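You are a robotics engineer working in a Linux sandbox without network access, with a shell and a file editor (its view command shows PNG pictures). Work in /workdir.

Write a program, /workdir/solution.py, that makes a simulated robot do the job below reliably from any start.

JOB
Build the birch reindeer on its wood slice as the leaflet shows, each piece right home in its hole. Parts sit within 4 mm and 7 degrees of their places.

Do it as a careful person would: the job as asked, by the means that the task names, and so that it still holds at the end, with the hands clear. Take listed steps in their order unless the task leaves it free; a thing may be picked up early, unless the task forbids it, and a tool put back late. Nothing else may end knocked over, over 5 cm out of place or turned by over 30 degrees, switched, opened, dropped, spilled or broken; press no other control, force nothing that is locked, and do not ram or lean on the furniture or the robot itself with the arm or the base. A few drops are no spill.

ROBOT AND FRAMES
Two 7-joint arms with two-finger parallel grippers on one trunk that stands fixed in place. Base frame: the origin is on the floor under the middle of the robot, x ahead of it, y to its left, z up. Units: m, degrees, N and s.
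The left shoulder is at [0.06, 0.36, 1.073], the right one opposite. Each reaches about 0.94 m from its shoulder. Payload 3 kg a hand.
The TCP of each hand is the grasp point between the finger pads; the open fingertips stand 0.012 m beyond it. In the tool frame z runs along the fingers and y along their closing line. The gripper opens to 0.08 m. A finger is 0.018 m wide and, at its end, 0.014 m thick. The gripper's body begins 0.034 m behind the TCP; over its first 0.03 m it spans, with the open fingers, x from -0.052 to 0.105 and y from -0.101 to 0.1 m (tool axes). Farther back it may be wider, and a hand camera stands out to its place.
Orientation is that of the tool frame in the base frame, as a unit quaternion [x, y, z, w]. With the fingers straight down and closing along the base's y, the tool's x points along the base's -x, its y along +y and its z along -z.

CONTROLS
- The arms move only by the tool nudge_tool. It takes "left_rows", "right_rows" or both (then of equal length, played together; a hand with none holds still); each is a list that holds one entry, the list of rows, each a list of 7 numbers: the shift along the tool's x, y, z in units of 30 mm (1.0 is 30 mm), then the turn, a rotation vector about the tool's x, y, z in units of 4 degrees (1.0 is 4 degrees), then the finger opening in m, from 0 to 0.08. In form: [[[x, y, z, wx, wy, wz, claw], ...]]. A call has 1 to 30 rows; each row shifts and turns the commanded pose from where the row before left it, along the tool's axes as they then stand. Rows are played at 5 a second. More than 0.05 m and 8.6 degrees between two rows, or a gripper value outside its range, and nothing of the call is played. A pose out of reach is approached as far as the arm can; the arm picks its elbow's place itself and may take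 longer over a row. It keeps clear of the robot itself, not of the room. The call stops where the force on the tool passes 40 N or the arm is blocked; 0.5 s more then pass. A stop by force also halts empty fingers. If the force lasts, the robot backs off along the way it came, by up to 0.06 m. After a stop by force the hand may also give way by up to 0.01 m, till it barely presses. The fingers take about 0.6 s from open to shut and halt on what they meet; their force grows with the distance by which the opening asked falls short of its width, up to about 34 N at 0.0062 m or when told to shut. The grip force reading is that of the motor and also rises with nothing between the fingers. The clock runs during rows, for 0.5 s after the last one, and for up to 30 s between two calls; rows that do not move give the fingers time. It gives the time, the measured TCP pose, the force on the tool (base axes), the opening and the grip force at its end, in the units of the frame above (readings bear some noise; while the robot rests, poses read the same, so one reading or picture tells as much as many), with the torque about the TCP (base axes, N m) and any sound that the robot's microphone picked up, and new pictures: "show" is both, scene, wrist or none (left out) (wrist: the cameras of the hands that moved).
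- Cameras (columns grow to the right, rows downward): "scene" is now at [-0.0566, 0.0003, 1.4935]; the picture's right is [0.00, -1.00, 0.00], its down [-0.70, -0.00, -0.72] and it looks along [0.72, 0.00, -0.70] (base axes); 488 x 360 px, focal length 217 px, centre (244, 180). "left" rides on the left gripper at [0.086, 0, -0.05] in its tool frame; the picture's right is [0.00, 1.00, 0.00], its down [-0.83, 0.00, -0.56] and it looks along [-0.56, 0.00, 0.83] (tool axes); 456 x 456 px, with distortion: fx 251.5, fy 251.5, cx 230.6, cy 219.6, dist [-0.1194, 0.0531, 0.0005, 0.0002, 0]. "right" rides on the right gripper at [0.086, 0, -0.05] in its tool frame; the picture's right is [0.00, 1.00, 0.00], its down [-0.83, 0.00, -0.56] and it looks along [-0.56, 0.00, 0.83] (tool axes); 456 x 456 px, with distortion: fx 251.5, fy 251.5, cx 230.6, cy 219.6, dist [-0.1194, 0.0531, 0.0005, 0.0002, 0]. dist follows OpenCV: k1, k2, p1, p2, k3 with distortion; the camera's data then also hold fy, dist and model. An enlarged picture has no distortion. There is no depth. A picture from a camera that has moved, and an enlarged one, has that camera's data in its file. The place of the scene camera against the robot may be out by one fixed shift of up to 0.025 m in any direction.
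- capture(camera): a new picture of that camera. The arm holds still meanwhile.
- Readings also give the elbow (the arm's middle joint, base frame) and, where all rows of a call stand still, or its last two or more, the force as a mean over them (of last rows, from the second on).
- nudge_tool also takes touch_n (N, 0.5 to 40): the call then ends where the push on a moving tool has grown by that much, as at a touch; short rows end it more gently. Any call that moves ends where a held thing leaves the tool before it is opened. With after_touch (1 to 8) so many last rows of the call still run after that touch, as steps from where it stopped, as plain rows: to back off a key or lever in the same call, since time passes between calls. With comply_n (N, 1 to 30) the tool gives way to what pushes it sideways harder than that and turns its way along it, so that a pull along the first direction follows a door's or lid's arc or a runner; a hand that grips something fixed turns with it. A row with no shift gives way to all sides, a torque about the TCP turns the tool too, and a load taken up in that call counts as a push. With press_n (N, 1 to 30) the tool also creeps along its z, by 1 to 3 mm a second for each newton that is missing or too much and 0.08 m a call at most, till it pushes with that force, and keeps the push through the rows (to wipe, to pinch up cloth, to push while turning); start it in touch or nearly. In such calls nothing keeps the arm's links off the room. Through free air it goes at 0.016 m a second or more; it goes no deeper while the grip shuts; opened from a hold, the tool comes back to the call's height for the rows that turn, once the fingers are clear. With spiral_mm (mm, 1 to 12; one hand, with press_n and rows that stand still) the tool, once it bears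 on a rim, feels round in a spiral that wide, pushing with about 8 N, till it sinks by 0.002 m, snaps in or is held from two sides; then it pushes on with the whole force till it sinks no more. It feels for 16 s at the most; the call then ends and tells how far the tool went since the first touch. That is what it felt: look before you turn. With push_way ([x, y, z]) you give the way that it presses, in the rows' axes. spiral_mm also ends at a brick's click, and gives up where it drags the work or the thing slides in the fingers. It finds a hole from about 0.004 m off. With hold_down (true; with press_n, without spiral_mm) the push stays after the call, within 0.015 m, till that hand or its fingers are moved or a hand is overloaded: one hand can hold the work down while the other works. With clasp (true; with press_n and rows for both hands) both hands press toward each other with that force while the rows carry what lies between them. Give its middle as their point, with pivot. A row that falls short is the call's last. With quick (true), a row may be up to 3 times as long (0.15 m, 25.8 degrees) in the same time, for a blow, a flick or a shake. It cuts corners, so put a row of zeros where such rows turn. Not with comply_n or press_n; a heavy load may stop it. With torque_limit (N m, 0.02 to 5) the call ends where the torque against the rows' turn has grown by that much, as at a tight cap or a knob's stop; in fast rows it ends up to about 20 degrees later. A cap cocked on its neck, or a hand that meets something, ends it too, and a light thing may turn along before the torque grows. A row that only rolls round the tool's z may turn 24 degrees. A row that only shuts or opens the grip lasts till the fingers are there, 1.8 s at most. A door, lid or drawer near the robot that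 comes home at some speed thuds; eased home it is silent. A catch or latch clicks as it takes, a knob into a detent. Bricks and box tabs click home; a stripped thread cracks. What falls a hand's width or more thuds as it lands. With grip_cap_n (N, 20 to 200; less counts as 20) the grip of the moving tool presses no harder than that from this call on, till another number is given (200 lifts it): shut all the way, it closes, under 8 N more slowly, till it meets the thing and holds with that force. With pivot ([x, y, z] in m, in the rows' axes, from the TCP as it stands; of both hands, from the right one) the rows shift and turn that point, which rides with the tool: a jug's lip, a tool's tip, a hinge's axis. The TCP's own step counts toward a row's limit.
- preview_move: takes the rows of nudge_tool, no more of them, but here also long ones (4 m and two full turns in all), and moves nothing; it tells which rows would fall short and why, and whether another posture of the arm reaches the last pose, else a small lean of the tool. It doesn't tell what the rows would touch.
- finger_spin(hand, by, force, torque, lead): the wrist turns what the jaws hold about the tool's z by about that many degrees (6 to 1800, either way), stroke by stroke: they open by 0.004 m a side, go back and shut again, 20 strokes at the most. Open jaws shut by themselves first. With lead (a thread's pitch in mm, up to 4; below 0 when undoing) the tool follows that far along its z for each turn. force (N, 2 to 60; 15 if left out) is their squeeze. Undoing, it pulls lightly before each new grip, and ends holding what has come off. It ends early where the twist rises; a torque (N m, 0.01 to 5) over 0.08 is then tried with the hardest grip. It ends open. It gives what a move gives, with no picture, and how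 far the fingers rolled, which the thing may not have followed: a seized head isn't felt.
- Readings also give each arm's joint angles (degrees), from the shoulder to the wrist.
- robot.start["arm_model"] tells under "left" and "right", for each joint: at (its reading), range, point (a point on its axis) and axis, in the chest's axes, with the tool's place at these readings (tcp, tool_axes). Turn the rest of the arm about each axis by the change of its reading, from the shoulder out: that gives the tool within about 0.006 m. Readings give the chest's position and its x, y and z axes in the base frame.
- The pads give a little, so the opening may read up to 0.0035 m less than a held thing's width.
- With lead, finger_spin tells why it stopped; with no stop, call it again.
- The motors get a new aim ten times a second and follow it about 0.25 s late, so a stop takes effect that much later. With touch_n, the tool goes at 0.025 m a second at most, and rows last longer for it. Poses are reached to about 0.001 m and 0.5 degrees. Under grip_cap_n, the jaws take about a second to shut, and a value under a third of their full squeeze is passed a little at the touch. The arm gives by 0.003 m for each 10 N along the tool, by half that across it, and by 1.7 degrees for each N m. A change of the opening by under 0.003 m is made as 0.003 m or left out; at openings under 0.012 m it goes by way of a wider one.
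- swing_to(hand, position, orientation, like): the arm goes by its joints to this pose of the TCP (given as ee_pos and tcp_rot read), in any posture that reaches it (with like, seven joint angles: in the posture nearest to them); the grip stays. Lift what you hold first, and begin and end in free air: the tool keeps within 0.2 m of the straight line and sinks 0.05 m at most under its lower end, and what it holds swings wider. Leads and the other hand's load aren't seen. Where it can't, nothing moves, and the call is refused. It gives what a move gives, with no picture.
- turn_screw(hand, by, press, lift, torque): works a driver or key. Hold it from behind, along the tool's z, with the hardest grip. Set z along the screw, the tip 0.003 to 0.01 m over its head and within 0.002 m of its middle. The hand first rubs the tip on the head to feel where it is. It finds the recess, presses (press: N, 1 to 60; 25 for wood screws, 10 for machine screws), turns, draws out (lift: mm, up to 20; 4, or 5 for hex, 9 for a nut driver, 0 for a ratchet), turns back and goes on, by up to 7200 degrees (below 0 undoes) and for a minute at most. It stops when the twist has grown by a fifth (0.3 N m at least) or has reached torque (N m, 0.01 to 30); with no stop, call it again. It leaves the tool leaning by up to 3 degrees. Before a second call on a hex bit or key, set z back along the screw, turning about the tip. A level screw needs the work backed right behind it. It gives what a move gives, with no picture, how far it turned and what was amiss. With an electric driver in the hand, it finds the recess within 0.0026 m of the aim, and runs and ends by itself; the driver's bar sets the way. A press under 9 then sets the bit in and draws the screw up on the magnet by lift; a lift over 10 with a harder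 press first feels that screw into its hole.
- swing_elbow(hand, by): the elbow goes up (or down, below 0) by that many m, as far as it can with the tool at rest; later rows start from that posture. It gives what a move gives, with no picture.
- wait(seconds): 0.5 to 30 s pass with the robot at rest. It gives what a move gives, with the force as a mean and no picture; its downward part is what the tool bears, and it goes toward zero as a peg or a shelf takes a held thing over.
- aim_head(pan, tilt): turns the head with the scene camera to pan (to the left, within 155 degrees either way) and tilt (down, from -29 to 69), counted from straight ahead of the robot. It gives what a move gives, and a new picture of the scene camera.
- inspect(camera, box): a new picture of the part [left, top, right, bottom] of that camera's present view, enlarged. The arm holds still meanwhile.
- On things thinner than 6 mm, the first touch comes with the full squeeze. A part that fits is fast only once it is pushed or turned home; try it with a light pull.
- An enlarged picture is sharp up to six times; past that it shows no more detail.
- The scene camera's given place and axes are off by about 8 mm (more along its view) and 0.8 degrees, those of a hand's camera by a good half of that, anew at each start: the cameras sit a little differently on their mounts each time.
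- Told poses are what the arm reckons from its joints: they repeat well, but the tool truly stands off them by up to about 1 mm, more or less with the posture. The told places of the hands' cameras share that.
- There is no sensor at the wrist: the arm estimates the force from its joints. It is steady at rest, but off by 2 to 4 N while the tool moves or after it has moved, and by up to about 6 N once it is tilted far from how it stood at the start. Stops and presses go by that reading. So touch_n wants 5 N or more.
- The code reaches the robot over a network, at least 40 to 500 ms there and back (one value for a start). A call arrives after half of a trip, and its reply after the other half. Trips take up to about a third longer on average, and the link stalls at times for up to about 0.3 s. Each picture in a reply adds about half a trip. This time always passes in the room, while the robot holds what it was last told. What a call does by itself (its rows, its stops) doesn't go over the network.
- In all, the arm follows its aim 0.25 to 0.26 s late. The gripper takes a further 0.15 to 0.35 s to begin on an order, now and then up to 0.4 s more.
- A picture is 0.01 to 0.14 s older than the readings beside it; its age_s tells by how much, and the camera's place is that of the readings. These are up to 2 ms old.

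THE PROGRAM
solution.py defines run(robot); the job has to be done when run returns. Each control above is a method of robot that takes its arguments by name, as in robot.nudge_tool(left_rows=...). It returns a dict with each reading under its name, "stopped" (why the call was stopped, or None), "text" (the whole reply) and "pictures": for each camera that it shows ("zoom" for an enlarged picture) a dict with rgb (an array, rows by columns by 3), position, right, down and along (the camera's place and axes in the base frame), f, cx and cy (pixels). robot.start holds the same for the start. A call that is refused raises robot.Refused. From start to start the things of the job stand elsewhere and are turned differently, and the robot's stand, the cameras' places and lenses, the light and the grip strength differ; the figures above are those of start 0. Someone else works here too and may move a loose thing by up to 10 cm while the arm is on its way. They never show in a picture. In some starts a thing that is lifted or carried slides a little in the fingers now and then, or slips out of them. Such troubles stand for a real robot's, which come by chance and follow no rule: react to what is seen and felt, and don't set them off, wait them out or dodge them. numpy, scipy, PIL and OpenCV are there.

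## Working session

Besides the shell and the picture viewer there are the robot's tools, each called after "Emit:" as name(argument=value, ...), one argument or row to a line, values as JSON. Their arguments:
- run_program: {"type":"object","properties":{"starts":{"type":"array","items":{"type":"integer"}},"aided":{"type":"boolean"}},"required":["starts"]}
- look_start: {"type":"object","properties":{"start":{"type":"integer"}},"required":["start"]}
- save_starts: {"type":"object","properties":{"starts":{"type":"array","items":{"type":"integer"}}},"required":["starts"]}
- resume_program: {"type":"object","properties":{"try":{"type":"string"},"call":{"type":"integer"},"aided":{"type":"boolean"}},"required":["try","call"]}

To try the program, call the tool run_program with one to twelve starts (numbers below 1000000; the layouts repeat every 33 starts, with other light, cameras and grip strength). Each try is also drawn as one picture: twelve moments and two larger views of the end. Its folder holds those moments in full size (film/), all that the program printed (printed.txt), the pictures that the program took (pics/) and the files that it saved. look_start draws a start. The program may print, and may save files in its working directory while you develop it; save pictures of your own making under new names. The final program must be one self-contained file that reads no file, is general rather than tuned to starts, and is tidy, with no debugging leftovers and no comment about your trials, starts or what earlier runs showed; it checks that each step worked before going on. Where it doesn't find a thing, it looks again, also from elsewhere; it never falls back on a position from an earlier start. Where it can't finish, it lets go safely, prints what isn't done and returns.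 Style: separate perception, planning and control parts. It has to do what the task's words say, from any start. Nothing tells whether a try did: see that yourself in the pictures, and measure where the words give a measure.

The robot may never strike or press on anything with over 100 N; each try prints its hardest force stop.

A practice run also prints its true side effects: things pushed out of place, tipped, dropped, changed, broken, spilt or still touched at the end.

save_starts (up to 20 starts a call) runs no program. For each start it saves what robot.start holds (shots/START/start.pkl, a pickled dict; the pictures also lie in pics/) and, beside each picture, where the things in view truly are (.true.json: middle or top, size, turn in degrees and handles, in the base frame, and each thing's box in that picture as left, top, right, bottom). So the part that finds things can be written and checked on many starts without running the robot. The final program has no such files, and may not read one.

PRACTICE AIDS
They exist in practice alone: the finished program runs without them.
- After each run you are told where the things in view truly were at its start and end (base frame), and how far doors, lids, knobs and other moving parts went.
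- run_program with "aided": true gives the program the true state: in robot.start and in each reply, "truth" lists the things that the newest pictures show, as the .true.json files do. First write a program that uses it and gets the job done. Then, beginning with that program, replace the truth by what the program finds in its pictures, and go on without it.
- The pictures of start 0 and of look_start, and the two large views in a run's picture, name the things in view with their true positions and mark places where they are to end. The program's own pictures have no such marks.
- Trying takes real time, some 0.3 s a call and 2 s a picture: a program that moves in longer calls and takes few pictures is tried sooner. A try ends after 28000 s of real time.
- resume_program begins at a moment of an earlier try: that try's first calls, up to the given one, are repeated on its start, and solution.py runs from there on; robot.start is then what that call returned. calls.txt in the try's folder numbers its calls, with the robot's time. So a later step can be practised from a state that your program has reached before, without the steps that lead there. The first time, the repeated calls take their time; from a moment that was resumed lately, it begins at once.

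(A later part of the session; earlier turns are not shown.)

View /tmp/m.png

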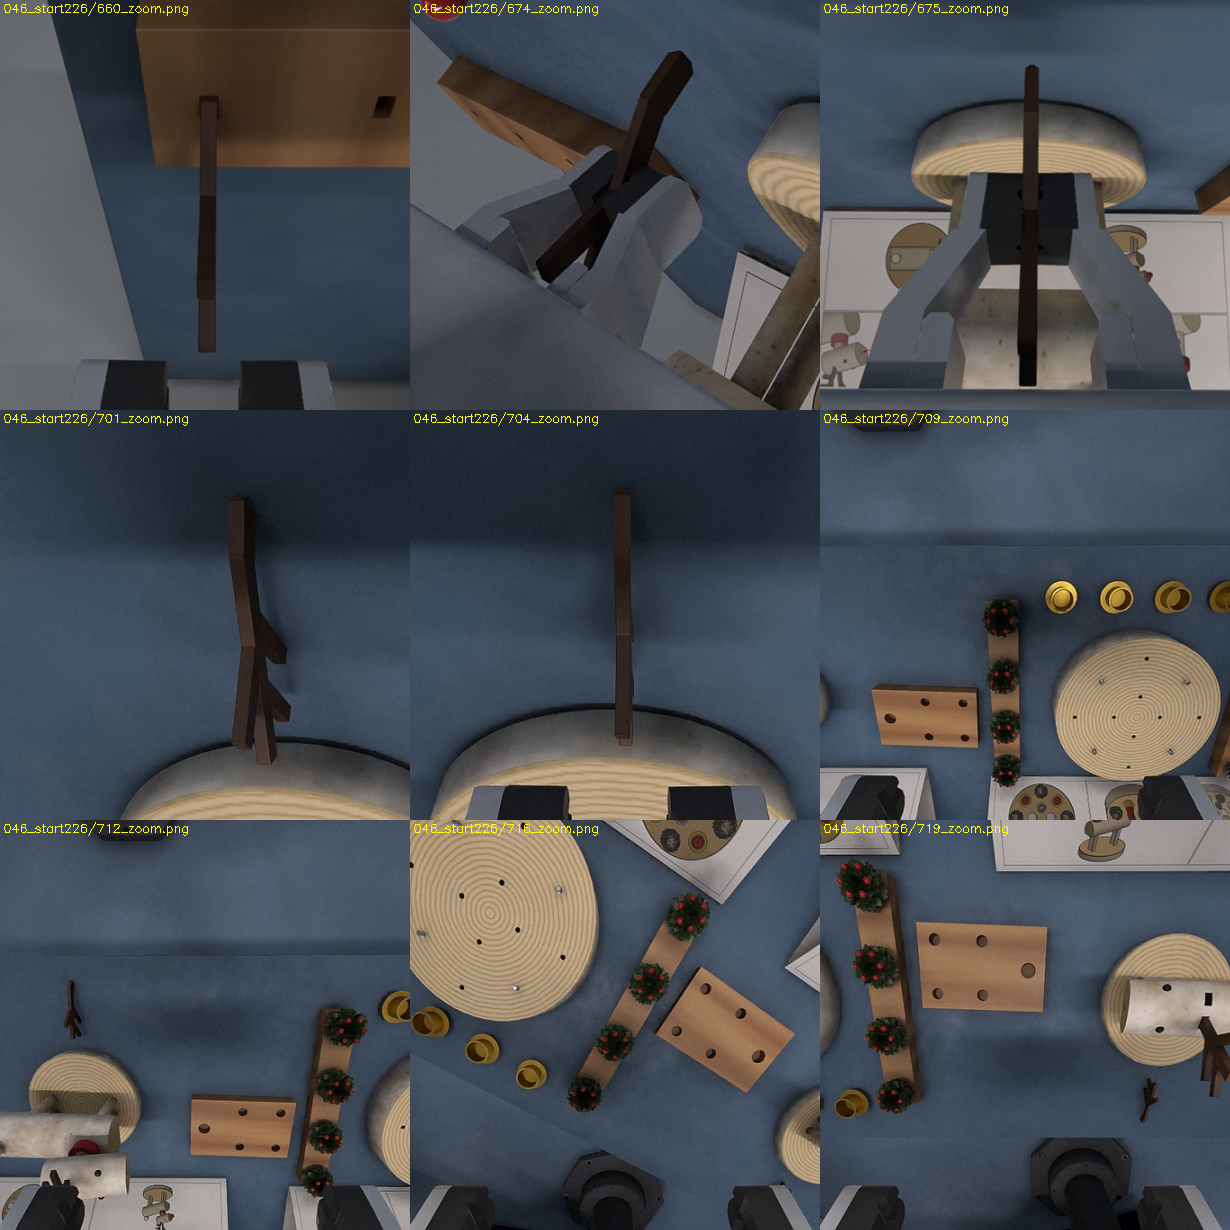

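```bash
cd /workdir && sed -n 1,345p src/40_planning.py
```

```text
# ======================================================================================
# Planning
# ======================================================================================

APPROACH = 60 * MM          # a hand comes to a part, and leaves it, straight along its fingers from this far
LIFT = 30 * MM              # how far it then takes the part straight up
SHORT_OF_HOME = 1.0 * MM    # how far above its place a part is let go
ARM_RADIUS = 0.06
ARM_MARGIN = 0.015          # its shape and its posture are known less well than the hand's
EASY_RANGE = np.radians([(-90, -99, -50, 42, -180, -20, -180), (80, 99, 50, 180, 180, 180, 180)])      # elbow up and out
LONGEST_SWING = np.array([35, 35, 35, 45, 70, 50, 110])     # of each joint at one go
ATTITUDES = np.array([turn(apply(turn(Z, towards), X), lean) @ turn(Z, spin) @ DOWN
                      for lean in range(0, 81, 20) for towards in range(0, 360 if lean else 1, 30)
                      for spin in range(0, 360, 30)])


class Arm:
    """Kinematics of one arm, from the robot's own description of it. Joint angles are in radians here."""

    def __init__(self, model, chest):
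        self.zero = np.radians(model["at"])
        self.limits = np.radians(model["range"]).T
        self.points = apply(chest, model["point"])
        self.axes = unit(np.array(model["axis"]) @ chest[:3, :3].T)
        self.tool = chest @ frame(Rotation.from_matrix(np.array(model["tool_axes"]).T).as_matrix(), model["tcp"])
        self.shoulder = self.points[0]

    def forward(self, q):
        """Tool poses, joint points and joint axes for rows of joint angles."""
        poses = np.tile(np.eye(4), (len(q), 1, 1))
        rotation, position = poses[:, :3, :3].copy(), np.zeros((len(q), 3))
        points, axes = np.zeros((2, len(q), 7, 3))
        for j, (point, axis) in enumerate(zip(self.points, self.axes)):
            points[:, j], axes[:, j] = rotation @ point + position, rotation @ axis
            angle, k = (q[:, j] - self.zero[j])[:, None, None], np.cross(np.eye(3), axis)
            rotation = rotation @ (np.eye(3) + np.sin(angle) * k + (1 - np.cos(angle)) * (k @ k))
            position = points[:, j] - rotation @ point
        poses[:, :3, :3], poses[:, :3, 3] = rotation, position
        return poses @ self.tool, points, axes

    def solve(self, goals, seed=None):
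        """Elbow-up joint angles for tool poses, and how strained each posture is: inf where there is none."""
        goals = np.asarray(goals)
        reach = goals[:, :3, 3] - 0.207 * goals[:, :3, 2] - self.shoulder
        q = np.tile(np.radians([0, 30, 0, 95, 0, 55, -45]), (len(goals), 1))
        q[:, 0] = np.arctan2(reach[:, 1], reach[:, 0]) * np.sign(self.axes[0, 2])
        q = q if seed is None else np.broadcast_to(seed, q.shape).copy()
        low, high = np.clip(EASY_RANGE, *self.limits)
        low[6], high[6] = -np.inf, np.inf
        miss, busy = np.ones(len(goals)), np.flatnonzero(np.linalg.norm(reach, axis=1) < 0.81)
        for k in range(30):
            if len(busy):
                step, miss[busy] = self.improve(goals[busy], q[busy], 0.5 if k < 8 else 0.0)
                q[busy] = np.clip(q[busy] + step, low, high)
                busy = busy[(miss[busy] > 0.2 * MM) | (k < 8)]
        middle = self.limits[:, 6].mean()
        q[:, 6] = (q[:, 6] - middle + np.pi) % (2 * np.pi) - np.pi + middle
        _, _, _, elbow, roll, bend, spin = np.degrees(q).T
        spare = np.degrees(self.limits[1, 6] - middle) - np.abs(spin - np.degrees(middle))
        strain = (2 * ramp(elbow, 70, 42) ** 2 + 2 * ramp(elbow, 140, 170) + 0.5 * (roll / 90) ** 2
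                  + ramp(bend, 20, -20) ** 2 * 1.5 + 2 * ramp(spare, 45, 12) ** 2)
        return q, np.where((miss < 1 * MM) & (spare > 12) & (np.abs(roll) < 150), strain, np.inf)

    def improve(self, goals, q, ease):
        """A step towards the goals that also eases the rolls of upper arm and forearm, and the miss before it."""
        poses, points, axes = self.forward(q)
        turning = Rotation.from_matrix(goals[:, :3, :3] @ poses[:, :3, :3].transpose(0, 2, 1)).as_rotvec()
        error = np.concatenate([goals[:, :3, 3] - poses[:, :3, 3], 0.2 * turning], 1)
        slopes = np.concatenate([np.cross(axes, poses[:, None, :3, 3] - points), 0.2 * axes], 2)
        drift = -ease * q * [0, 0, 1, 0, 0.15, 0, 0]
        wanted = error[..., None] - slopes.transpose(0, 2, 1) @ drift[..., None]
        step = drift + (slopes @ np.linalg.solve(slopes.transpose(0, 2, 1) @ slopes + 1e-4 * np.eye(6), wanted))[..., 0]
        return step / np.maximum(1, np.abs(step).max(1, keepdims=True) / 0.5), np.linalg.norm(error, axis=1)

    def spines(self, q):
        """For rows of joint angles, points along the middle of forearm and wrist, and of the bulge on their inner side."""
        poses, points, axes = self.forward(q)
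        elbow, wrist, hand = points[:, 3], points[:, 4], points[:, 6]
        forearm = [wrist + f * (elbow - wrist) for f in np.linspace(0, 1, 7)]
        bulge = [point - 0.065 * np.sign(self.shoulder[1]) * axes[:, 5] for point in forearm[:3]]
        return np.stack(forearm + bulge + [(wrist + hand) / 2, hand - 0.03 * poses[:, :3, 2]], 1)


@dataclass(eq=False)
class Hand:
    """What is known of one hand at present."""
    name: str
    arm: Arm
    lens: tuple                     # its camera's focal length, centre and picture width
    mount: np.ndarray
    tool: np.ndarray = None
    joints: np.ndarray = None
    opening: float = FULLY_OPEN
    load: Thing = None              # what it holds, in the tool frame
    origin: Thing = None            # how that stood before it was taken up

    @property
    def held(self):
        return self.load.at(self.tool)

    @property
    def grip(self):
        return Grip(inverse(self.load.pose), round(self.opening + 2 * MM, 3))

    @property
    def load_leeway(self):
        rolled = self.load.kind in PINS + LOGS and self.origin.pose[2, 2] < 0.9
        return (ROLLED_LEEWAY if rolled else LOAD_LEEWAY).about(self.tool)

    @property
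    def hulls(self):
        return gripper_hulls(round(self.opening, 3)) + ([Hull(self.load.solids, 8 * MM)] if self.load else [])

    def solids(self, tool):
        return [s.at(tool) for s in finger_solids(self.opening) + PALM + CAMERA_HOUSING[:1]]

    def surface(self, tool, joints):
        """Points all over the hand, its load and the forearm."""
        shell = ball(ARM_RADIUS / MM).surface(35 * MM)
        return np.concatenate([apply(tool, hull.points) for hull in self.hulls]
                              + [shell + point for point in self.arm.spines(joints[None])[0]])

    def outlook(self, tool):
        """The view that its camera would have, without a picture."""
        focal, centre, width = self.lens
        return View(np.empty((width, width, 0)), focal, centre, tool, self.mount, self.solids(tool)[:-1])


@dataclass
class World:
    """What is known of the table at present."""
    left: Hand
    right: Hand
    table: float = TABLE_GUESS
    extent: np.ndarray = field(default_factory=lambda: np.array(WORKSPACE).T)   # the corners of where the kit lay at first
    slice: Thing = None
    built: dict = field(default_factory=dict)       # the things in their seats
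    loose: list = field(default_factory=list)
    clutter: np.ndarray = field(default_factory=lambda: np.zeros((0, 3)))
    foreign: np.ndarray = field(default_factory=lambda: np.zeros((0, 3)))      # clutter known not to be of the kit
    refuted: list = field(default_factory=list)     # things that a close look did not find where a wide one had
    shunned: list = field(default_factory=list)     # tool poses at which something went wrong

    @property
    def hands(self):
        return self.left, self.right

    def other(self, hand):
        return self.right if hand is self.left else self.left

    @property
    def reindeer(self):
        return ([self.slice] if self.slice else []) + list(self.built.values())

    def things(self, without=()):
        return [t for t in self.reindeer + self.loose if t not in without]

    def within(self, points, margin):
        return ((points[:, :2] > self.extent[0] - margin) & (points[:, :2] < self.extent[1] + margin)).all(1)

    def on_table(self, points):
        return bool(self.within(points, 5 * MM).all())

    def over_slice(self, point):
        return bool(self.slice) and np.linalg.norm((point - self.slice.position)[:2]) < SLICE.solids[0].radius

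    def ground_under(self, point):
        return self.table + SLICE_HEIGHT * self.over_slice(point)

    def survey(self, views):
        """What wide views show of the places that the kit's parts can have got to."""
        taken = cKDTree(self.foreign[:, :2])
        return Survey(views, self.table, lambda points: self.within(points, 0.1) & (taken.query(points[:, :2])[0] > 5 * MM))

    def blockers(self, without=()):
        """All that may stand in a camera's way, but for the hands."""
        top = box((0, -2000, -50), (2000, 2000, 0)).at(shift(z=self.table))
        return [top] + [s for t in self.things(without) for s in t.solids]

    def borne_by(self, thing):
        """A built thing, and for the body or the head also what is built onto it."""
        parents = {BODY: (BODY, HEAD), HEAD: (HEAD,)}.get(thing.kind, ())
        return [thing] + [t for seat, t in self.built.items() if seat.parent in parents]

    def riding_on(self, thing):
        """A built thing, and all that is taken to move with it."""
        return [thing] + [t for t in self.reindeer if t is not thing] if thing.kind in (SLICE, BODY) else self.borne_by(thing)

    def bears(self, seat):
        """Whether what carries a seat is there."""
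        return all(any(t.kind is kind for t in self.reindeer) for kind in (seat.parent, *seat.guides) if kind is not seat.kind)

    def move_together(self, things, pose):
        """Moves things as one, so that the first has this pose."""
        change = pose @ inverse(things[0].pose)
        for thing in things:
            thing.pose = change @ thing.pose

    def place_of(self, seat):
        parent = next(t for t in self.reindeer if t.kind is seat.parent)
        return Thing(seat.kind, parent.pose @ seat.pose)

    def settled_in(self, seat):
        """Where a part is expected once it has been let go in its seat."""
        return Thing(seat.kind, self.place_of(seat).pose @ seat.sag)

    def guides(self, seat):
        return [t for t in self.reindeer if t.kind in seat.guides]

    def site(self, seat, hand):
        """Points around the mouth of a seat, and of the part that a hand brings to it."""
        points = np.concatenate([t.points for t in self.guides(seat)])
        return np.concatenate([points[np.linalg.norm(points - self.place_of(seat).mouth, axis=1) < 55 * MM], hand.held.points])


class Space:
    """The room that the hands have to move in."""

    def __init__(self, world, without=(), extra=()):
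        self.ground_under, self.shunned = world.ground_under, world.shunned
        self.points = np.concatenate([world.clutter, *[t.points for t in world.things(without)], *extra])
        self.tree = cKDTree(self.points)

    def room(self, hulls, tool, spine, enough):
        """How clear a hand and its forearm are of the ground, and of all else."""
        lowest = min((hull.points @ tool[2, :3]).min() for hull in hulls) + tool[2, 3]
        berth = ARM_RADIUS + ARM_MARGIN
        arm = self.tree.query(spine, distance_upper_bound=berth + enough)[0].min() - berth
        return (min(lowest, spine[:, 2].min() - ARM_RADIUS) - self.ground_under(tool[:3, 3]),
                min(arm, room_around(hulls, (self.points - tool[:3, 3]) @ tool[:3, :3], enough)))

    def around(self, point):
        """The same, for hands that stay close to a point; quicker to ask."""
        part = copy.copy(self)
        part.points = self.points[np.linalg.norm(self.points - point, axis=1) < 0.3]
        return part


def space_of(world, hand, without=()):
    """The room that one hand has while the other stays where it is."""
    other = world.other(hand)
    return Space(world, without, [other.surface(other.tool, other.joints)])


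def tightness(room, ample):
    return 4 * max(0.0, 1 - room / ample) ** 3 if room > 0.7 * MM else np.inf


# ---------- routes ----------

def raised(hand, tool, joints, level):
    """The tool lifted till all that it carries is above a level, and drawn in if the arm needs that."""
    lowest = min(apply(tool, hull.points)[:, 2].min() for hull in hand.hulls)
    inward = unit((hand.arm.shoulder - tool[:3, 3]) * (1, 1, 0))
    poses = [moved(tool, max(0.0, level - lowest) * Z + pull * inward) for pull in (0, 0.02, 0.05, 0.09)]
    q, strain = hand.arm.solve(poses, joints)
    first = np.argmax(np.isfinite(strain))
    return poses[first], q[first]


@dataclass
class Route:
    """Tool poses on the way up, tool poses with their joint angles across, and tool poses on the way down."""
    up: list
    across: list
    down: list


def steps_aside(tool):
    """Offsets by which a hand may get out from under something before it rises; the first is none."""
    level = [apply(turn(Z, heading(-tool[:3, 2]) + angle), X) for angle in (0, 60, -60, 120, -120, 180)]
    return [0 * Z] + [length * way for length in (0.05, 0.1) for way in (-tool[:3, 2], *level)]


def polyline(corners, stride):
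    return [pose for a, b in zip(corners, corners[1:]) if gap(a, b)[0] > 0.1 * MM for pose in line(a, b, stride)]


def plan_route(world, hand, goal, floor):
    """The way of a hand to a goal, as low over a floor as there is room."""
    arm, hulls, space, stride = hand.arm, hand.hulls, space_of(world, hand), (25 if hand.load else 42) * MM
    (goal_joints,), (strain,) = arm.solve([goal])
    if not np.isfinite(strain):
        raise NoRoute(f"the {hand.name} hand cannot reach where it has to go")

    def rooms(poses, q):
        return (min(space.room(hulls, pose, spine, 30 * MM)) for pose, spine in zip(poses, arm.spines(q)))

    def ascent(end, joints, offsets, level, needed):
        """The corners of a way from an end of the route up to a level, and the joint angles there. Offsets
        that lead to no free way are struck off, as they would not for a higher level either."""
        needed = min(needed, next(rooms([end], joints[None])) - 1 * MM)
        while offsets:
            foot = moved(end, offsets[0])
            top, top_joints = raised(hand, foot, joints, level)
            poses = polyline([end, foot, top], 15 * MM) + [top]
            q, strain = arm.solve(poses, joints)
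            if (np.isfinite(strain).all() or not offsets[0].any()) and all(room >= needed for room in rooms(poses, q)):
                return [end, foot, top], top_joints
            del offsets[0]
        return None, None

    levels = ([0.0] if gap(hand.tool, goal)[0] < 0.1 else []) + list(world.table + np.arange(floor, 0.42, 0.04))
    for wide, narrow in ((25 * MM, 8 * MM), (10 * MM, 2 * MM)):
        exits, entries = steps_aside(hand.tool), steps_aside(goal)
        for level in levels:
            (up, qa), (down, qb) = (ascent(hand.tool, hand.joints, exits, level, narrow),
                                    ascent(goal, goal_joints, entries, level, narrow))
            if not (up and down):
                break
            swings = int((np.degrees(np.abs(qb - qa)) / LONGEST_SWING).max()) + 1
            q = np.linspace(qa, qb, 14 * swings + 1)
            poses = arm.forward(q)[0]
            if all(room >= wide for room in rooms(poses, q)):
                across = list(zip([*poses[14:-1:14], down[-1]], q[14::14]))
                return Route(polyline(up, stride), across, polyline(down[::-1], stride))
    raise NoRoute(f"there is no free way for the {hand.name} hand")


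# ---------- where to take and to put a part ----------

@dataclass
class Stand:
    """A tool pose for one grip on a part at a given place."""
    cost: float
    tool: np.ndarray = None


def plan_stands(space, hand, part, grips, seated=False):
    """For each grip, the best tool pose to take a loose part, or to let a part go in its seat."""
    kind, arm, space, out = part.kind, hand.arm, space.around(part.position), part.pose[:3, 2]
    pose, ample = (moved(part.pose, SHORT_OF_HOME * out), 5 * MM) if seated else (part.pose, 14 * MM)
    turns = kind.symmetries[:1] if all(grip.rough for grip in grips) else kind.symmetries
    tools = np.array([pose @ turns @ grip.pose for grip in grips]).reshape(-1, 4, 4)
    lifts = np.array([(kind.entry + 20 * MM) * out if seated else LIFT * grips[k // len(turns)].way_up(tool)
                      for k, tool in enumerate(tools)]).reshape(-1, 3)
    q, strain, lifted = np.zeros((len(tools), 7)), np.where(tools[:, 2, 2] < 0.2, 0.0, np.inf), tools.copy()
    lifted[:, :3, 3] += lifts
    for step, poses in enumerate((tools, tools @ shift(z=-APPROACH), lifted)):
        open_ = np.isfinite(strain)
        q[open_], more = arm.solve(poses[open_], q[open_] if step else None)
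        strain[open_] = np.maximum(strain[open_], more + 0.4 * (1 + poses[open_, 2, 2]))
        spines = spines if step else arm.spines(q)
```

```bash
cd /workdir && sed -n 345,670p src/40_planning.py
```

```text
        spines = spines if step else arm.spines(q)
    for failed in space.shunned:
        strain += 2 * (np.abs((tools - failed)[:, :3] * (1, 1, 1, 10)).max((1, 2)) < 0.15)
    stands = []
    for grip, members in zip(grips, np.arange(len(tools)).reshape(-1, len(turns))):
        best = Stand(np.inf)
        for k in members[np.argsort(strain[members])]:
            if strain[k] >= best.cost - 0.05:
                break
            cost, worst = strain[k], np.array([ample, ample])
            for offset in (0 * Z, -0.015 * tools[k, :3, 2], -0.04 * tools[k, :3, 2], 0.015 * unit(lifts[k]), lifts[k]):
                if cost < best.cost:
                    room = space.room(gripper_hulls(grip.opening), moved(tools[k], offset), spines[k] + offset, ample)
                    worst = np.minimum(worst, room)
                    cost = strain[k] + tightness(worst[0], 6 * MM) + tightness(worst[1], ample)
            if cost < best.cost:
                best = Stand(cost, tools[k])
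        stands.append(best)
    return stands


def costs(stands):
    return np.array([stand.cost for stand in stands])


@dataclass
class Transfer:
    """How a part gets into the hand that will put it in: by passing it on, or by way of a stop on the table."""
    cost: float
    hand: Hand = None
    grip: Grip = None
    tool: np.ndarray = None
    passes: list = field(default_factory=list)      # the grips of the hands that take it over, in turn
    stopover: np.ndarray = None
    push: np.ndarray = None                         # if set, the part is not taken up but pushed by this offset


def plan_transfer(world, part, place):
    """The cheapest way to bring a loose part to its place."""
    kind, space = part.kind, Space(world, [part])
    grips = grips_for(part)
    dislike, unfit = np.array([(grip.cost, np.inf if grip.rough else 0) for grip in grips]).T
    picks = {hand: plan_stands(space, hand, part, grips) for hand in world.hands}
    puts = {hand: costs(plan_stands(space, hand, place, grips, True)) + unfit for hand in world.hands}

    def cheapest(onward):
        """The best transfer, given for each hand what it costs to go on from each grip."""
        totals = {hand: costs(picks[hand]) + dislike + onward[hand] for hand in world.hands}
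        hand = min(totals, key=lambda h: totals[h].min())
        k = totals[hand].argmin()
        return k, Transfer(totals[hand][k], hand, grips[k], picks[hand][k].tool)

    _, best = cheapest(puts)
    if best.cost > 6 and not kind.spins:
        onward, choices, passing = puts, [], 5 + passing_costs(grips) + dislike + unfit
        for _ in range(2):
            options = {hand: passing + onward[world.other(hand)] for hand in world.hands}
            onward = {hand: options[hand].min(1) for hand in world.hands}
            choices.insert(0, {hand: options[hand].argmin(1) for hand in world.hands})
            k, transfer = cheapest(onward)
            giver = transfer.hand
            for choice in choices:
                k, giver = choice[giver][k], world.other(giver)
                transfer.passes.append(grips[k])
            best = min(best, transfer, key=lambda t: t.cost)
    if best.cost > 8 and kind is not ANTLER:
        for spot in (spot for rest in kind.firm_rests for spot in free_spots(world, space, kind, rest)[:8]):
            there = {hand: costs(plan_stands(space, hand, spot, grips)) for hand in world.hands}
            rest = min((there[hand] + dislike + puts[hand]).min() for hand in world.hands)
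            _, transfer = cheapest({hand: 4 + there[hand] + rest for hand in world.hands})
            transfer.stopover = spot.pose
            best = min(best, transfer, key=lambda t: t.cost)
    return best


def plan_rescue(world, part):
    """A way to get a part out of a tight spot: any hold on it, and a roomy place to lay it as it lies now; a pin
    that stands on its ball is left leaning, to fall over. Failing that, a log may be pushed."""
    space, best = Space(world, [part]), Transfer(np.inf)
    grips = rough_grips(part) + (grips_for(part) if part.kind in LOGS else [])
    tip_over = turn(Y, 30 * part.on_its_ball)
    spots = free_spots(world, space, part.kind, tip_over @ frame(part.pose[:3, :3]))[:8]
    for hand in world.hands if grips else ():
        picks = plan_stands(space, hand, part, grips)
        for k in np.argsort(costs(picks) + [grip.cost for grip in grips])[:4]:
            for spot in spots:
                cost = 15 + picks[k].cost + grips[k].cost + plan_stands(space, hand, spot, [grips[k]])[0].cost
                if cost < best.cost:
                    best = Transfer(cost, hand, grips[k], picks[k].tool, stopover=spot.pose)
    return min(best, plan_push(world, part), key=lambda t: t.cost) if best.cost > 25 and part.kind in LOGS else best


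def plan_push(world, part):
    """A way to push a log that no hand can take, along the table to where one can."""
    space, grips, best = Space(world, [part]), grips_for(part), Transfer(np.inf)
    for way in (sign * unit(axis * (1, 1, 0)) for axis in part.pose[:3, :3].T if abs(axis[2]) < 0.3 for sign in (1, -1)):
        pushers = pushing_grips(part, way)
        starts = {hand: plan_stands(space, hand, part, pushers) for hand in world.hands}
        for distance in np.arange(20, 81, 12) * MM:
            there = part.at(shift(*distance * way))
            if not world.on_table(there.points) or space.tree.query(there.points)[0].min() < 5 * MM:
                break
            totals = {hand: costs(starts[hand]) + costs(plan_stands(space, hand, there, pushers)) for hand in world.hands}
            hand = min(totals, key=lambda h: totals[h].min())
            k, cost = totals[hand].argmin(), 20 + totals[hand].min()
            if cost < best.cost:
                cost += min((costs(plan_stands(space, h, there, grips)) + [g.cost for g in grips]).min() for h in world.hands)
            if cost < best.cost:
                best = Transfer(cost, hand, pushers[k], starts[hand][k].tool, push=distance * way)
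    return best


def plan_fetch(world, seat):
    """The loose part to bring to a seat next, and how: one that has fallen onto the slice, or else the easiest."""
    parts = [part for part in world.loose if part.kind is seat.kind]
    parts = [part for part in parts if world.over_slice(part.position)] or parts
    plans = [(part, plan_transfer(world, part, world.place_of(seat))) for part in parts]
    if all(transfer.cost > 25 for _, transfer in plans):
        plans += [(part, plan_rescue(world, part)) for part, _ in plans]
    return min(plans, key=lambda plan: plan[1].cost, default=(None, Transfer(np.inf)))


def plan_facing(world):
    """The slice's holes let the reindeer face either way. Gives the slice's pose for the way that is easier
    to build, and the parts that will be hemmed in when their turn comes."""
    def forecast(pose):
        draft, effort, hemmed_in = replace(world, slice=Thing(SLICE, pose), built={}, loose=list(world.loose)), 0.0, []
        for seat in SEATS:
            if seat.kind is not LEG:
                plans = [(plan_transfer(draft, t, draft.place_of(seat)).cost, t) for t in draft.loose if t.kind is seat.kind]
                cost, part = min(plans, key=lambda plan: plan[0], default=(0.0, None))
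                draft.loose = [t for t in draft.loose if t is not part and t.kind is not LEG]
                effort += min(cost, 50)
                hemmed_in += [part] if cost > 25 and seat.kind is not ANTLER else []
            draft.built[seat] = draft.place_of(seat)
        return effort, pose, hemmed_in

    return min(forecast(world.slice.pose), forecast(world.slice.pose @ turn(Z, 180)), key=lambda f: f[0])[1:]


def plan_correction(world, part):
    """A free hand, what it is to take hold of to move a built part, and by which grip at which tool pose, if any.
    The body can also be moved by its tail."""
    options = []
    for handle in [t for t in world.borne_by(part) if t is part or t.kind is TAIL]:
        space, grips = Space(world, [handle]), usable_grips(handle.kind)
        options += [(stand.cost + grip.cost + 5 * (handle is not part), hand, handle, grip, stand.tool)
                    for hand in world.hands if not hand.load
                    for grip, stand in zip(grips, plan_stands(space, hand, handle, grips))]
    return min(options, key=lambda option: option[0])[1:]


def plan_put_down(world, hand, wish):
    """The tool pose at which a hand can leave what it holds: in the pose wished for, if any, back where it was, at
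    rest on a free spot of the table, or else just over one, as it lies in the fingers."""
    kind, space = hand.load.kind, space_of(world, hand)
    hand_low = min(apply(DOWN, hull.points)[:, 2].min() for hull in hand.hulls)
    over = shift(z=apply(DOWN, hand.load.points)[:, 2].min() - hand_low + SKIM)
    resting = (spot for rest in kind.firm_rests for spot in free_spots(world, space, kind, rest))
    as_held = (spot.at(over) for yaw in (0, 90, 180, 270)
               for spot in free_spots(world, space, kind, frame((turn(Z, yaw) @ DOWN @ hand.load.pose)[:3, :3])))
    wished = [] if wish is None else [Thing(kind, wish)]
    for spot in itertools.chain(wished, [] if kind in PINS else [hand.origin], resting, as_held):
        stand, = plan_stands(space, hand, spot, [hand.grip])
        if stand.cost < (np.inf if spot in wished else 6):
            return stand.tool
    raise Trouble(f"there is no place to put the {kind.name} down")


def free_spots(world, space, kind, rest):
    """Places on the table where a part can be put down, roomy ones within easy reach of both arms first."""
    rest = moved(rest, -apply(rest, kind.points)[:, 2].min() * Z)
    marks, spots = spread(kind.points, 60), []
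    for x, y in itertools.product(*(np.arange(low + 0.015, high, 0.02) for low, high in world.extent.T)):
        for yaw in range(0, 360 if abs(rest[2, 2]) < 0.99 or not kind.spins else 1, 45):
            pose = shift(x, y, world.table) @ turn(Z, yaw) @ rest
            room = space.tree.query(apply(pose, marks), distance_upper_bound=45 * MM)[0].min()
            if room > 15 * MM and world.on_table(apply(pose, marks)):
                spots.append((np.hypot(x - 0.55, y) - 6 * min(room, 45 * MM), pose))
    chosen = []
    for _, pose in sorted(spots, key=lambda s: s[0]):
        if len(chosen) < 24 and not any(near(pose, c.pose, 0.05, 60) for c in chosen):
            chosen.append(Thing(kind, pose))
    return chosen


def plan_meeting(world, giver, grip):
    """A pose for the giving hand in free air, over the table if that can be, at which the other can take its load
    by a grip."""
    taker, space = world.other(giver), Space(world)
    relative = giver.load.pose @ grip.pose
    places = [shift(x, y, world.table + z) for x in (0.5, 0.57, 0.64) for y in (-0.08, 0.08, 0.2) for z in (0.22, 0.32)]
    tools = np.concatenate([place @ ATTITUDES for place in places])
    tools = tools[(tools @ relative)[:, 2, 2] < 0.2]
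    (q, strain), (their_q, their_strain) = giver.arm.solve(tools), taker.arm.solve(tools @ relative)
    strain += their_strain + 3 * (tools[:, 2, 3] - world.table) + 2 * (tools[:, 0, 3] < world.extent[0, 0] + 0.02)
    for k in np.argsort(strain)[:np.isfinite(strain).sum()]:
        own, theirs = giver.arm.spines(q[[k]])[0], taker.arm.spines(their_q[[k]])[0]
        apart = np.linalg.norm(own[:, None] - theirs, axis=-1).min()
        if (apart > 3 * ARM_RADIUS and min(space.room(giver.hulls, tools[k], own, 0.05)) > 0.04
                and min(space.room(taker.hulls, tools[k] @ relative, theirs, 0.05)) > 0.04):
            return tools[k]
    raise Trouble(f"the hands cannot meet to pass the {giver.load.kind.name}")


# ---------- where to look from ----------

def plan_outlooks(world, hand, target, distances, room, spins=1, lowest=10):
    """Free tool poses from which a hand's camera looks at a point, with their costs: the easiest for each
    direction of view, so many degrees above the level at least, and each of so many ranges of the camera's roll."""
    sights = [CAMERA_MOUNT[:3, 3] + d * apply(turn(Y, -angle), Z) for d in distances for angle in (12, 30, 48)]
    tools = np.concatenate([shift(*target) @ ATTITUDES @ shift(*-sight) for sight in sights])
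    tools = tools[tools[:, 2, 3] > world.table + 0.11]
    q, cost = hand.arm.solve(tools)
    outward = (tools @ CAMERA_MOUNT)[:, :3, 3] - target
    distance = np.linalg.norm(outward, axis=1)
    cost += 5 * distance + 0.7 * (1 + tools[:, 2, 2])
    slope, bearing = np.arcsin(outward[:, 2] / distance), np.arctan2(outward[:, 1], outward[:, 0])
    roll = np.arctan2(tools[:, 1, 0], tools[:, 0, 0]) % (2 * np.pi)
    bins = np.c_[slope // 0.35, bearing * np.cos(slope // 0.35 * 0.35) // 0.45, roll * spins // (2 * np.pi)]
    space, hulls, found, tries = space_of(world, hand), hand.hulls, {}, collections.Counter()
    for k in np.argsort(cost)[:np.isfinite(cost).sum()]:
        key = tuple(bins[k])
        if key not in found and tries[key] < 5 and slope[k] > np.radians(lowest):
            tries[key] += 1
            if min(space.room(hulls, tools[k], hand.arm.spines(q[[k]])[0], room)) >= room:
                found[key] = Stand(cost[k], tools[k])
    return list(found.values())


def survey_stations(world, hand):
    """Tool poses from which a hand's camera looks down on its half of the table, from near and from far."""
    stations = {"left": [(0.60, 0.44, 0, 12), (0.60, 0.24, 0, 12), (0.80, 0.44, -150, 16), (0.80, 0.24, 180, 16),
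                         (0.80, 0.05, 180, 22)],
                "right": [(0.60, -0.33, 0, 12), (0.60, -0.14, 0, 12), (0.59, 0.04, 0, 8), (0.80, -0.14, 180, 16),
                          (0.80, -0.33, 150, 16)]}
    return [shift(x, y, world.table + 0.39) @ turn(Z, yaw) @ turn(Y, lean) @ DOWN @ shift(*-CAMERA_MOUNT[:3, 3])
            for x, y, yaw, lean in stations[hand.name]]


def parking(world, hand):
    return shift(0.5, 1.4 * hand.arm.shoulder[1], world.table + 0.32) @ DOWN


def is_parked(world, hand):
    return gap(hand.tool, parking(world, hand))[0] < 0.02


def varied(stands, count):
    """So many tool poses, easy ones, that are turned as differently as can be."""
    chosen = [min(stands, key=lambda s: s.cost).tool] if stands else []
    while len(chosen) < min(count, len(stands)):
        chosen.append(max(stands, key=lambda s: min(gap(s.tool, c)[1] for c in chosen) - 12 * s.cost).tool)
    return chosen


def plan_review(world, hand):
    """Two tool poses from which a hand's camera sees the reindeer's parts best between them."""
    middle, parts = joined(world.reindeer).points.mean(0), world.reindeer[-7:]
    middle[2] = (world.table + max(t.points[:, 2].max() for t in parts)) / 2
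    stands = plan_outlooks(world, hand, middle, (0.3, 0.36), 50 * MM, lowest=25)
    chosen = []

    def doubt(stand):
        views = [hand.outlook(s.tool) for s in chosen + [stand]]
        return 0.3 * stand.cost + np.mean([uncertainty([EdgeFinder(v, world.blockers([t])) for v in views], t,
                                                       STANDING_LEEWAY if t.kind is SLICE else SEATED_LEEWAY.about(t.pose),
                                                       t.position) for t in parts]) / (0.2 * MM)

    while len(chosen) < min(2, len(stands)):
        chosen.append(min((s for s in stands if not any(s is c for c in chosen)), key=doubt))
    return [stand.tool for stand in chosen]


def plan_side_looks(world, hand, tool):
    """Roomy tool poses beside and above one that waits over a part, the lowest first."""
    poses = [moved(tool @ shift(y=side * (40 + rise / 2) * MM), rise * MM * Z) for rise in (30, 70, 120) for side in (1, -1)]
    space, hulls, (q, strain) = space_of(world, hand), hand.hulls, hand.arm.solve(poses)
    return [pose for pose, spine, cost in zip(poses, hand.arm.spines(q), strain)
            if np.isfinite(cost) and min(space.room(hulls, pose, spine, 20 * MM)) >= 20 * MM]


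def plan_study(world, part):
    """The hand that has the easier look at a part, and two tool poses from which it sees it."""
    options = {hand: plan_outlooks(world, hand, part.position, (0.2, 0.28), 40 * MM, lowest=45) for hand in world.hands}
    hand = max(options, key=lambda h: len(options[h]))
    return hand, varied(options[hand], 2)


def plan_peek(world, hand, seat, gate):
    """A tool pose a little before the gate of a seat, from which its own camera sees best where the seat is."""
    place, guides = world.place_of(seat), world.guides(seat)
    way, guide, blockers = place.pose[:3, 2], joined(guides), world.blockers(guides)
    sideways = gate[:3, 1]
    offsets = [back * MM * way + side * MM * sideways + ahead * MM * np.cross(way, sideways)
               for back in ((22, 34) if seat.kind in PEGS else (14, 30))
               for side, ahead in ((0, 0), (25, 0), (-25, 0), (55, 0), (-55, 0), (0, 25), (0, -25))]
    space, hulls, best = space_of(world, hand), hand.hulls, Stand(np.inf, moved(gate, offsets[0]))
    q, strain = hand.arm.solve([moved(gate, offset) for offset in offsets])
    for offset, spine, cost in zip(offsets, hand.arm.spines(q), strain):
        tool, over = moved(gate, offset), moved(gate, (offset @ way) * way)
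        room = min(min(space.room(hulls, pose, spine, 12 * MM)) for pose in line(over, tool, 10 * MM))
        finder = EdgeFinder(hand.outlook(tool), blockers + hand.load.at(tool).solids)
        doubt = uncertainty([finder], guide, GUIDE_LEEWAY, place.mouth)
        cost = 0.3 * cost + tightness(room - 2 * MM, 10 * MM) + doubt / (0.2 * MM) + np.linalg.norm(offset) / (40 * MM)
        if cost < best.cost:
            best = Stand(cost, tool)
    return best.tool


def plan_witness(world, holder, guides, earlier):
    """Poses from which the other hand's camera adds to what the holder's own and earlier views show of its load,
    and also sees some guides; the best first."""
    witness, held, guide = world.other(holder), holder.held, joined(guides) if guides else None
    known = [EdgeFinder(view, world.blockers()) for view in (holder.outlook(holder.tool), *earlier)]
    in_the_way, stands = holder.solids(holder.tool), plan_outlooks(world, witness, held.tip, (0.2, 0.27, 0.36), 60 * MM)
    for stand in stands:
        view = witness.outlook(stand.tool)
        view.focal, view.centre = view.framing(held.tip, 60 * MM)
        doubt = uncertainty(known + [EdgeFinder(view, world.blockers() + in_the_way)], held, holder.load_leeway, held.tip)
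        if guide:
            finder = EdgeFinder(view, world.blockers(guides) + in_the_way + held.solids)
            doubt += 0.25 * uncertainty([finder], guide, ARMS_LEEWAY, held.tip)
        stand.cost = 0.4 * stand.cost + doubt / (0.15 * MM)
    return [stand.tool for stand in sorted(stands, key=lambda s: s.cost)]
```

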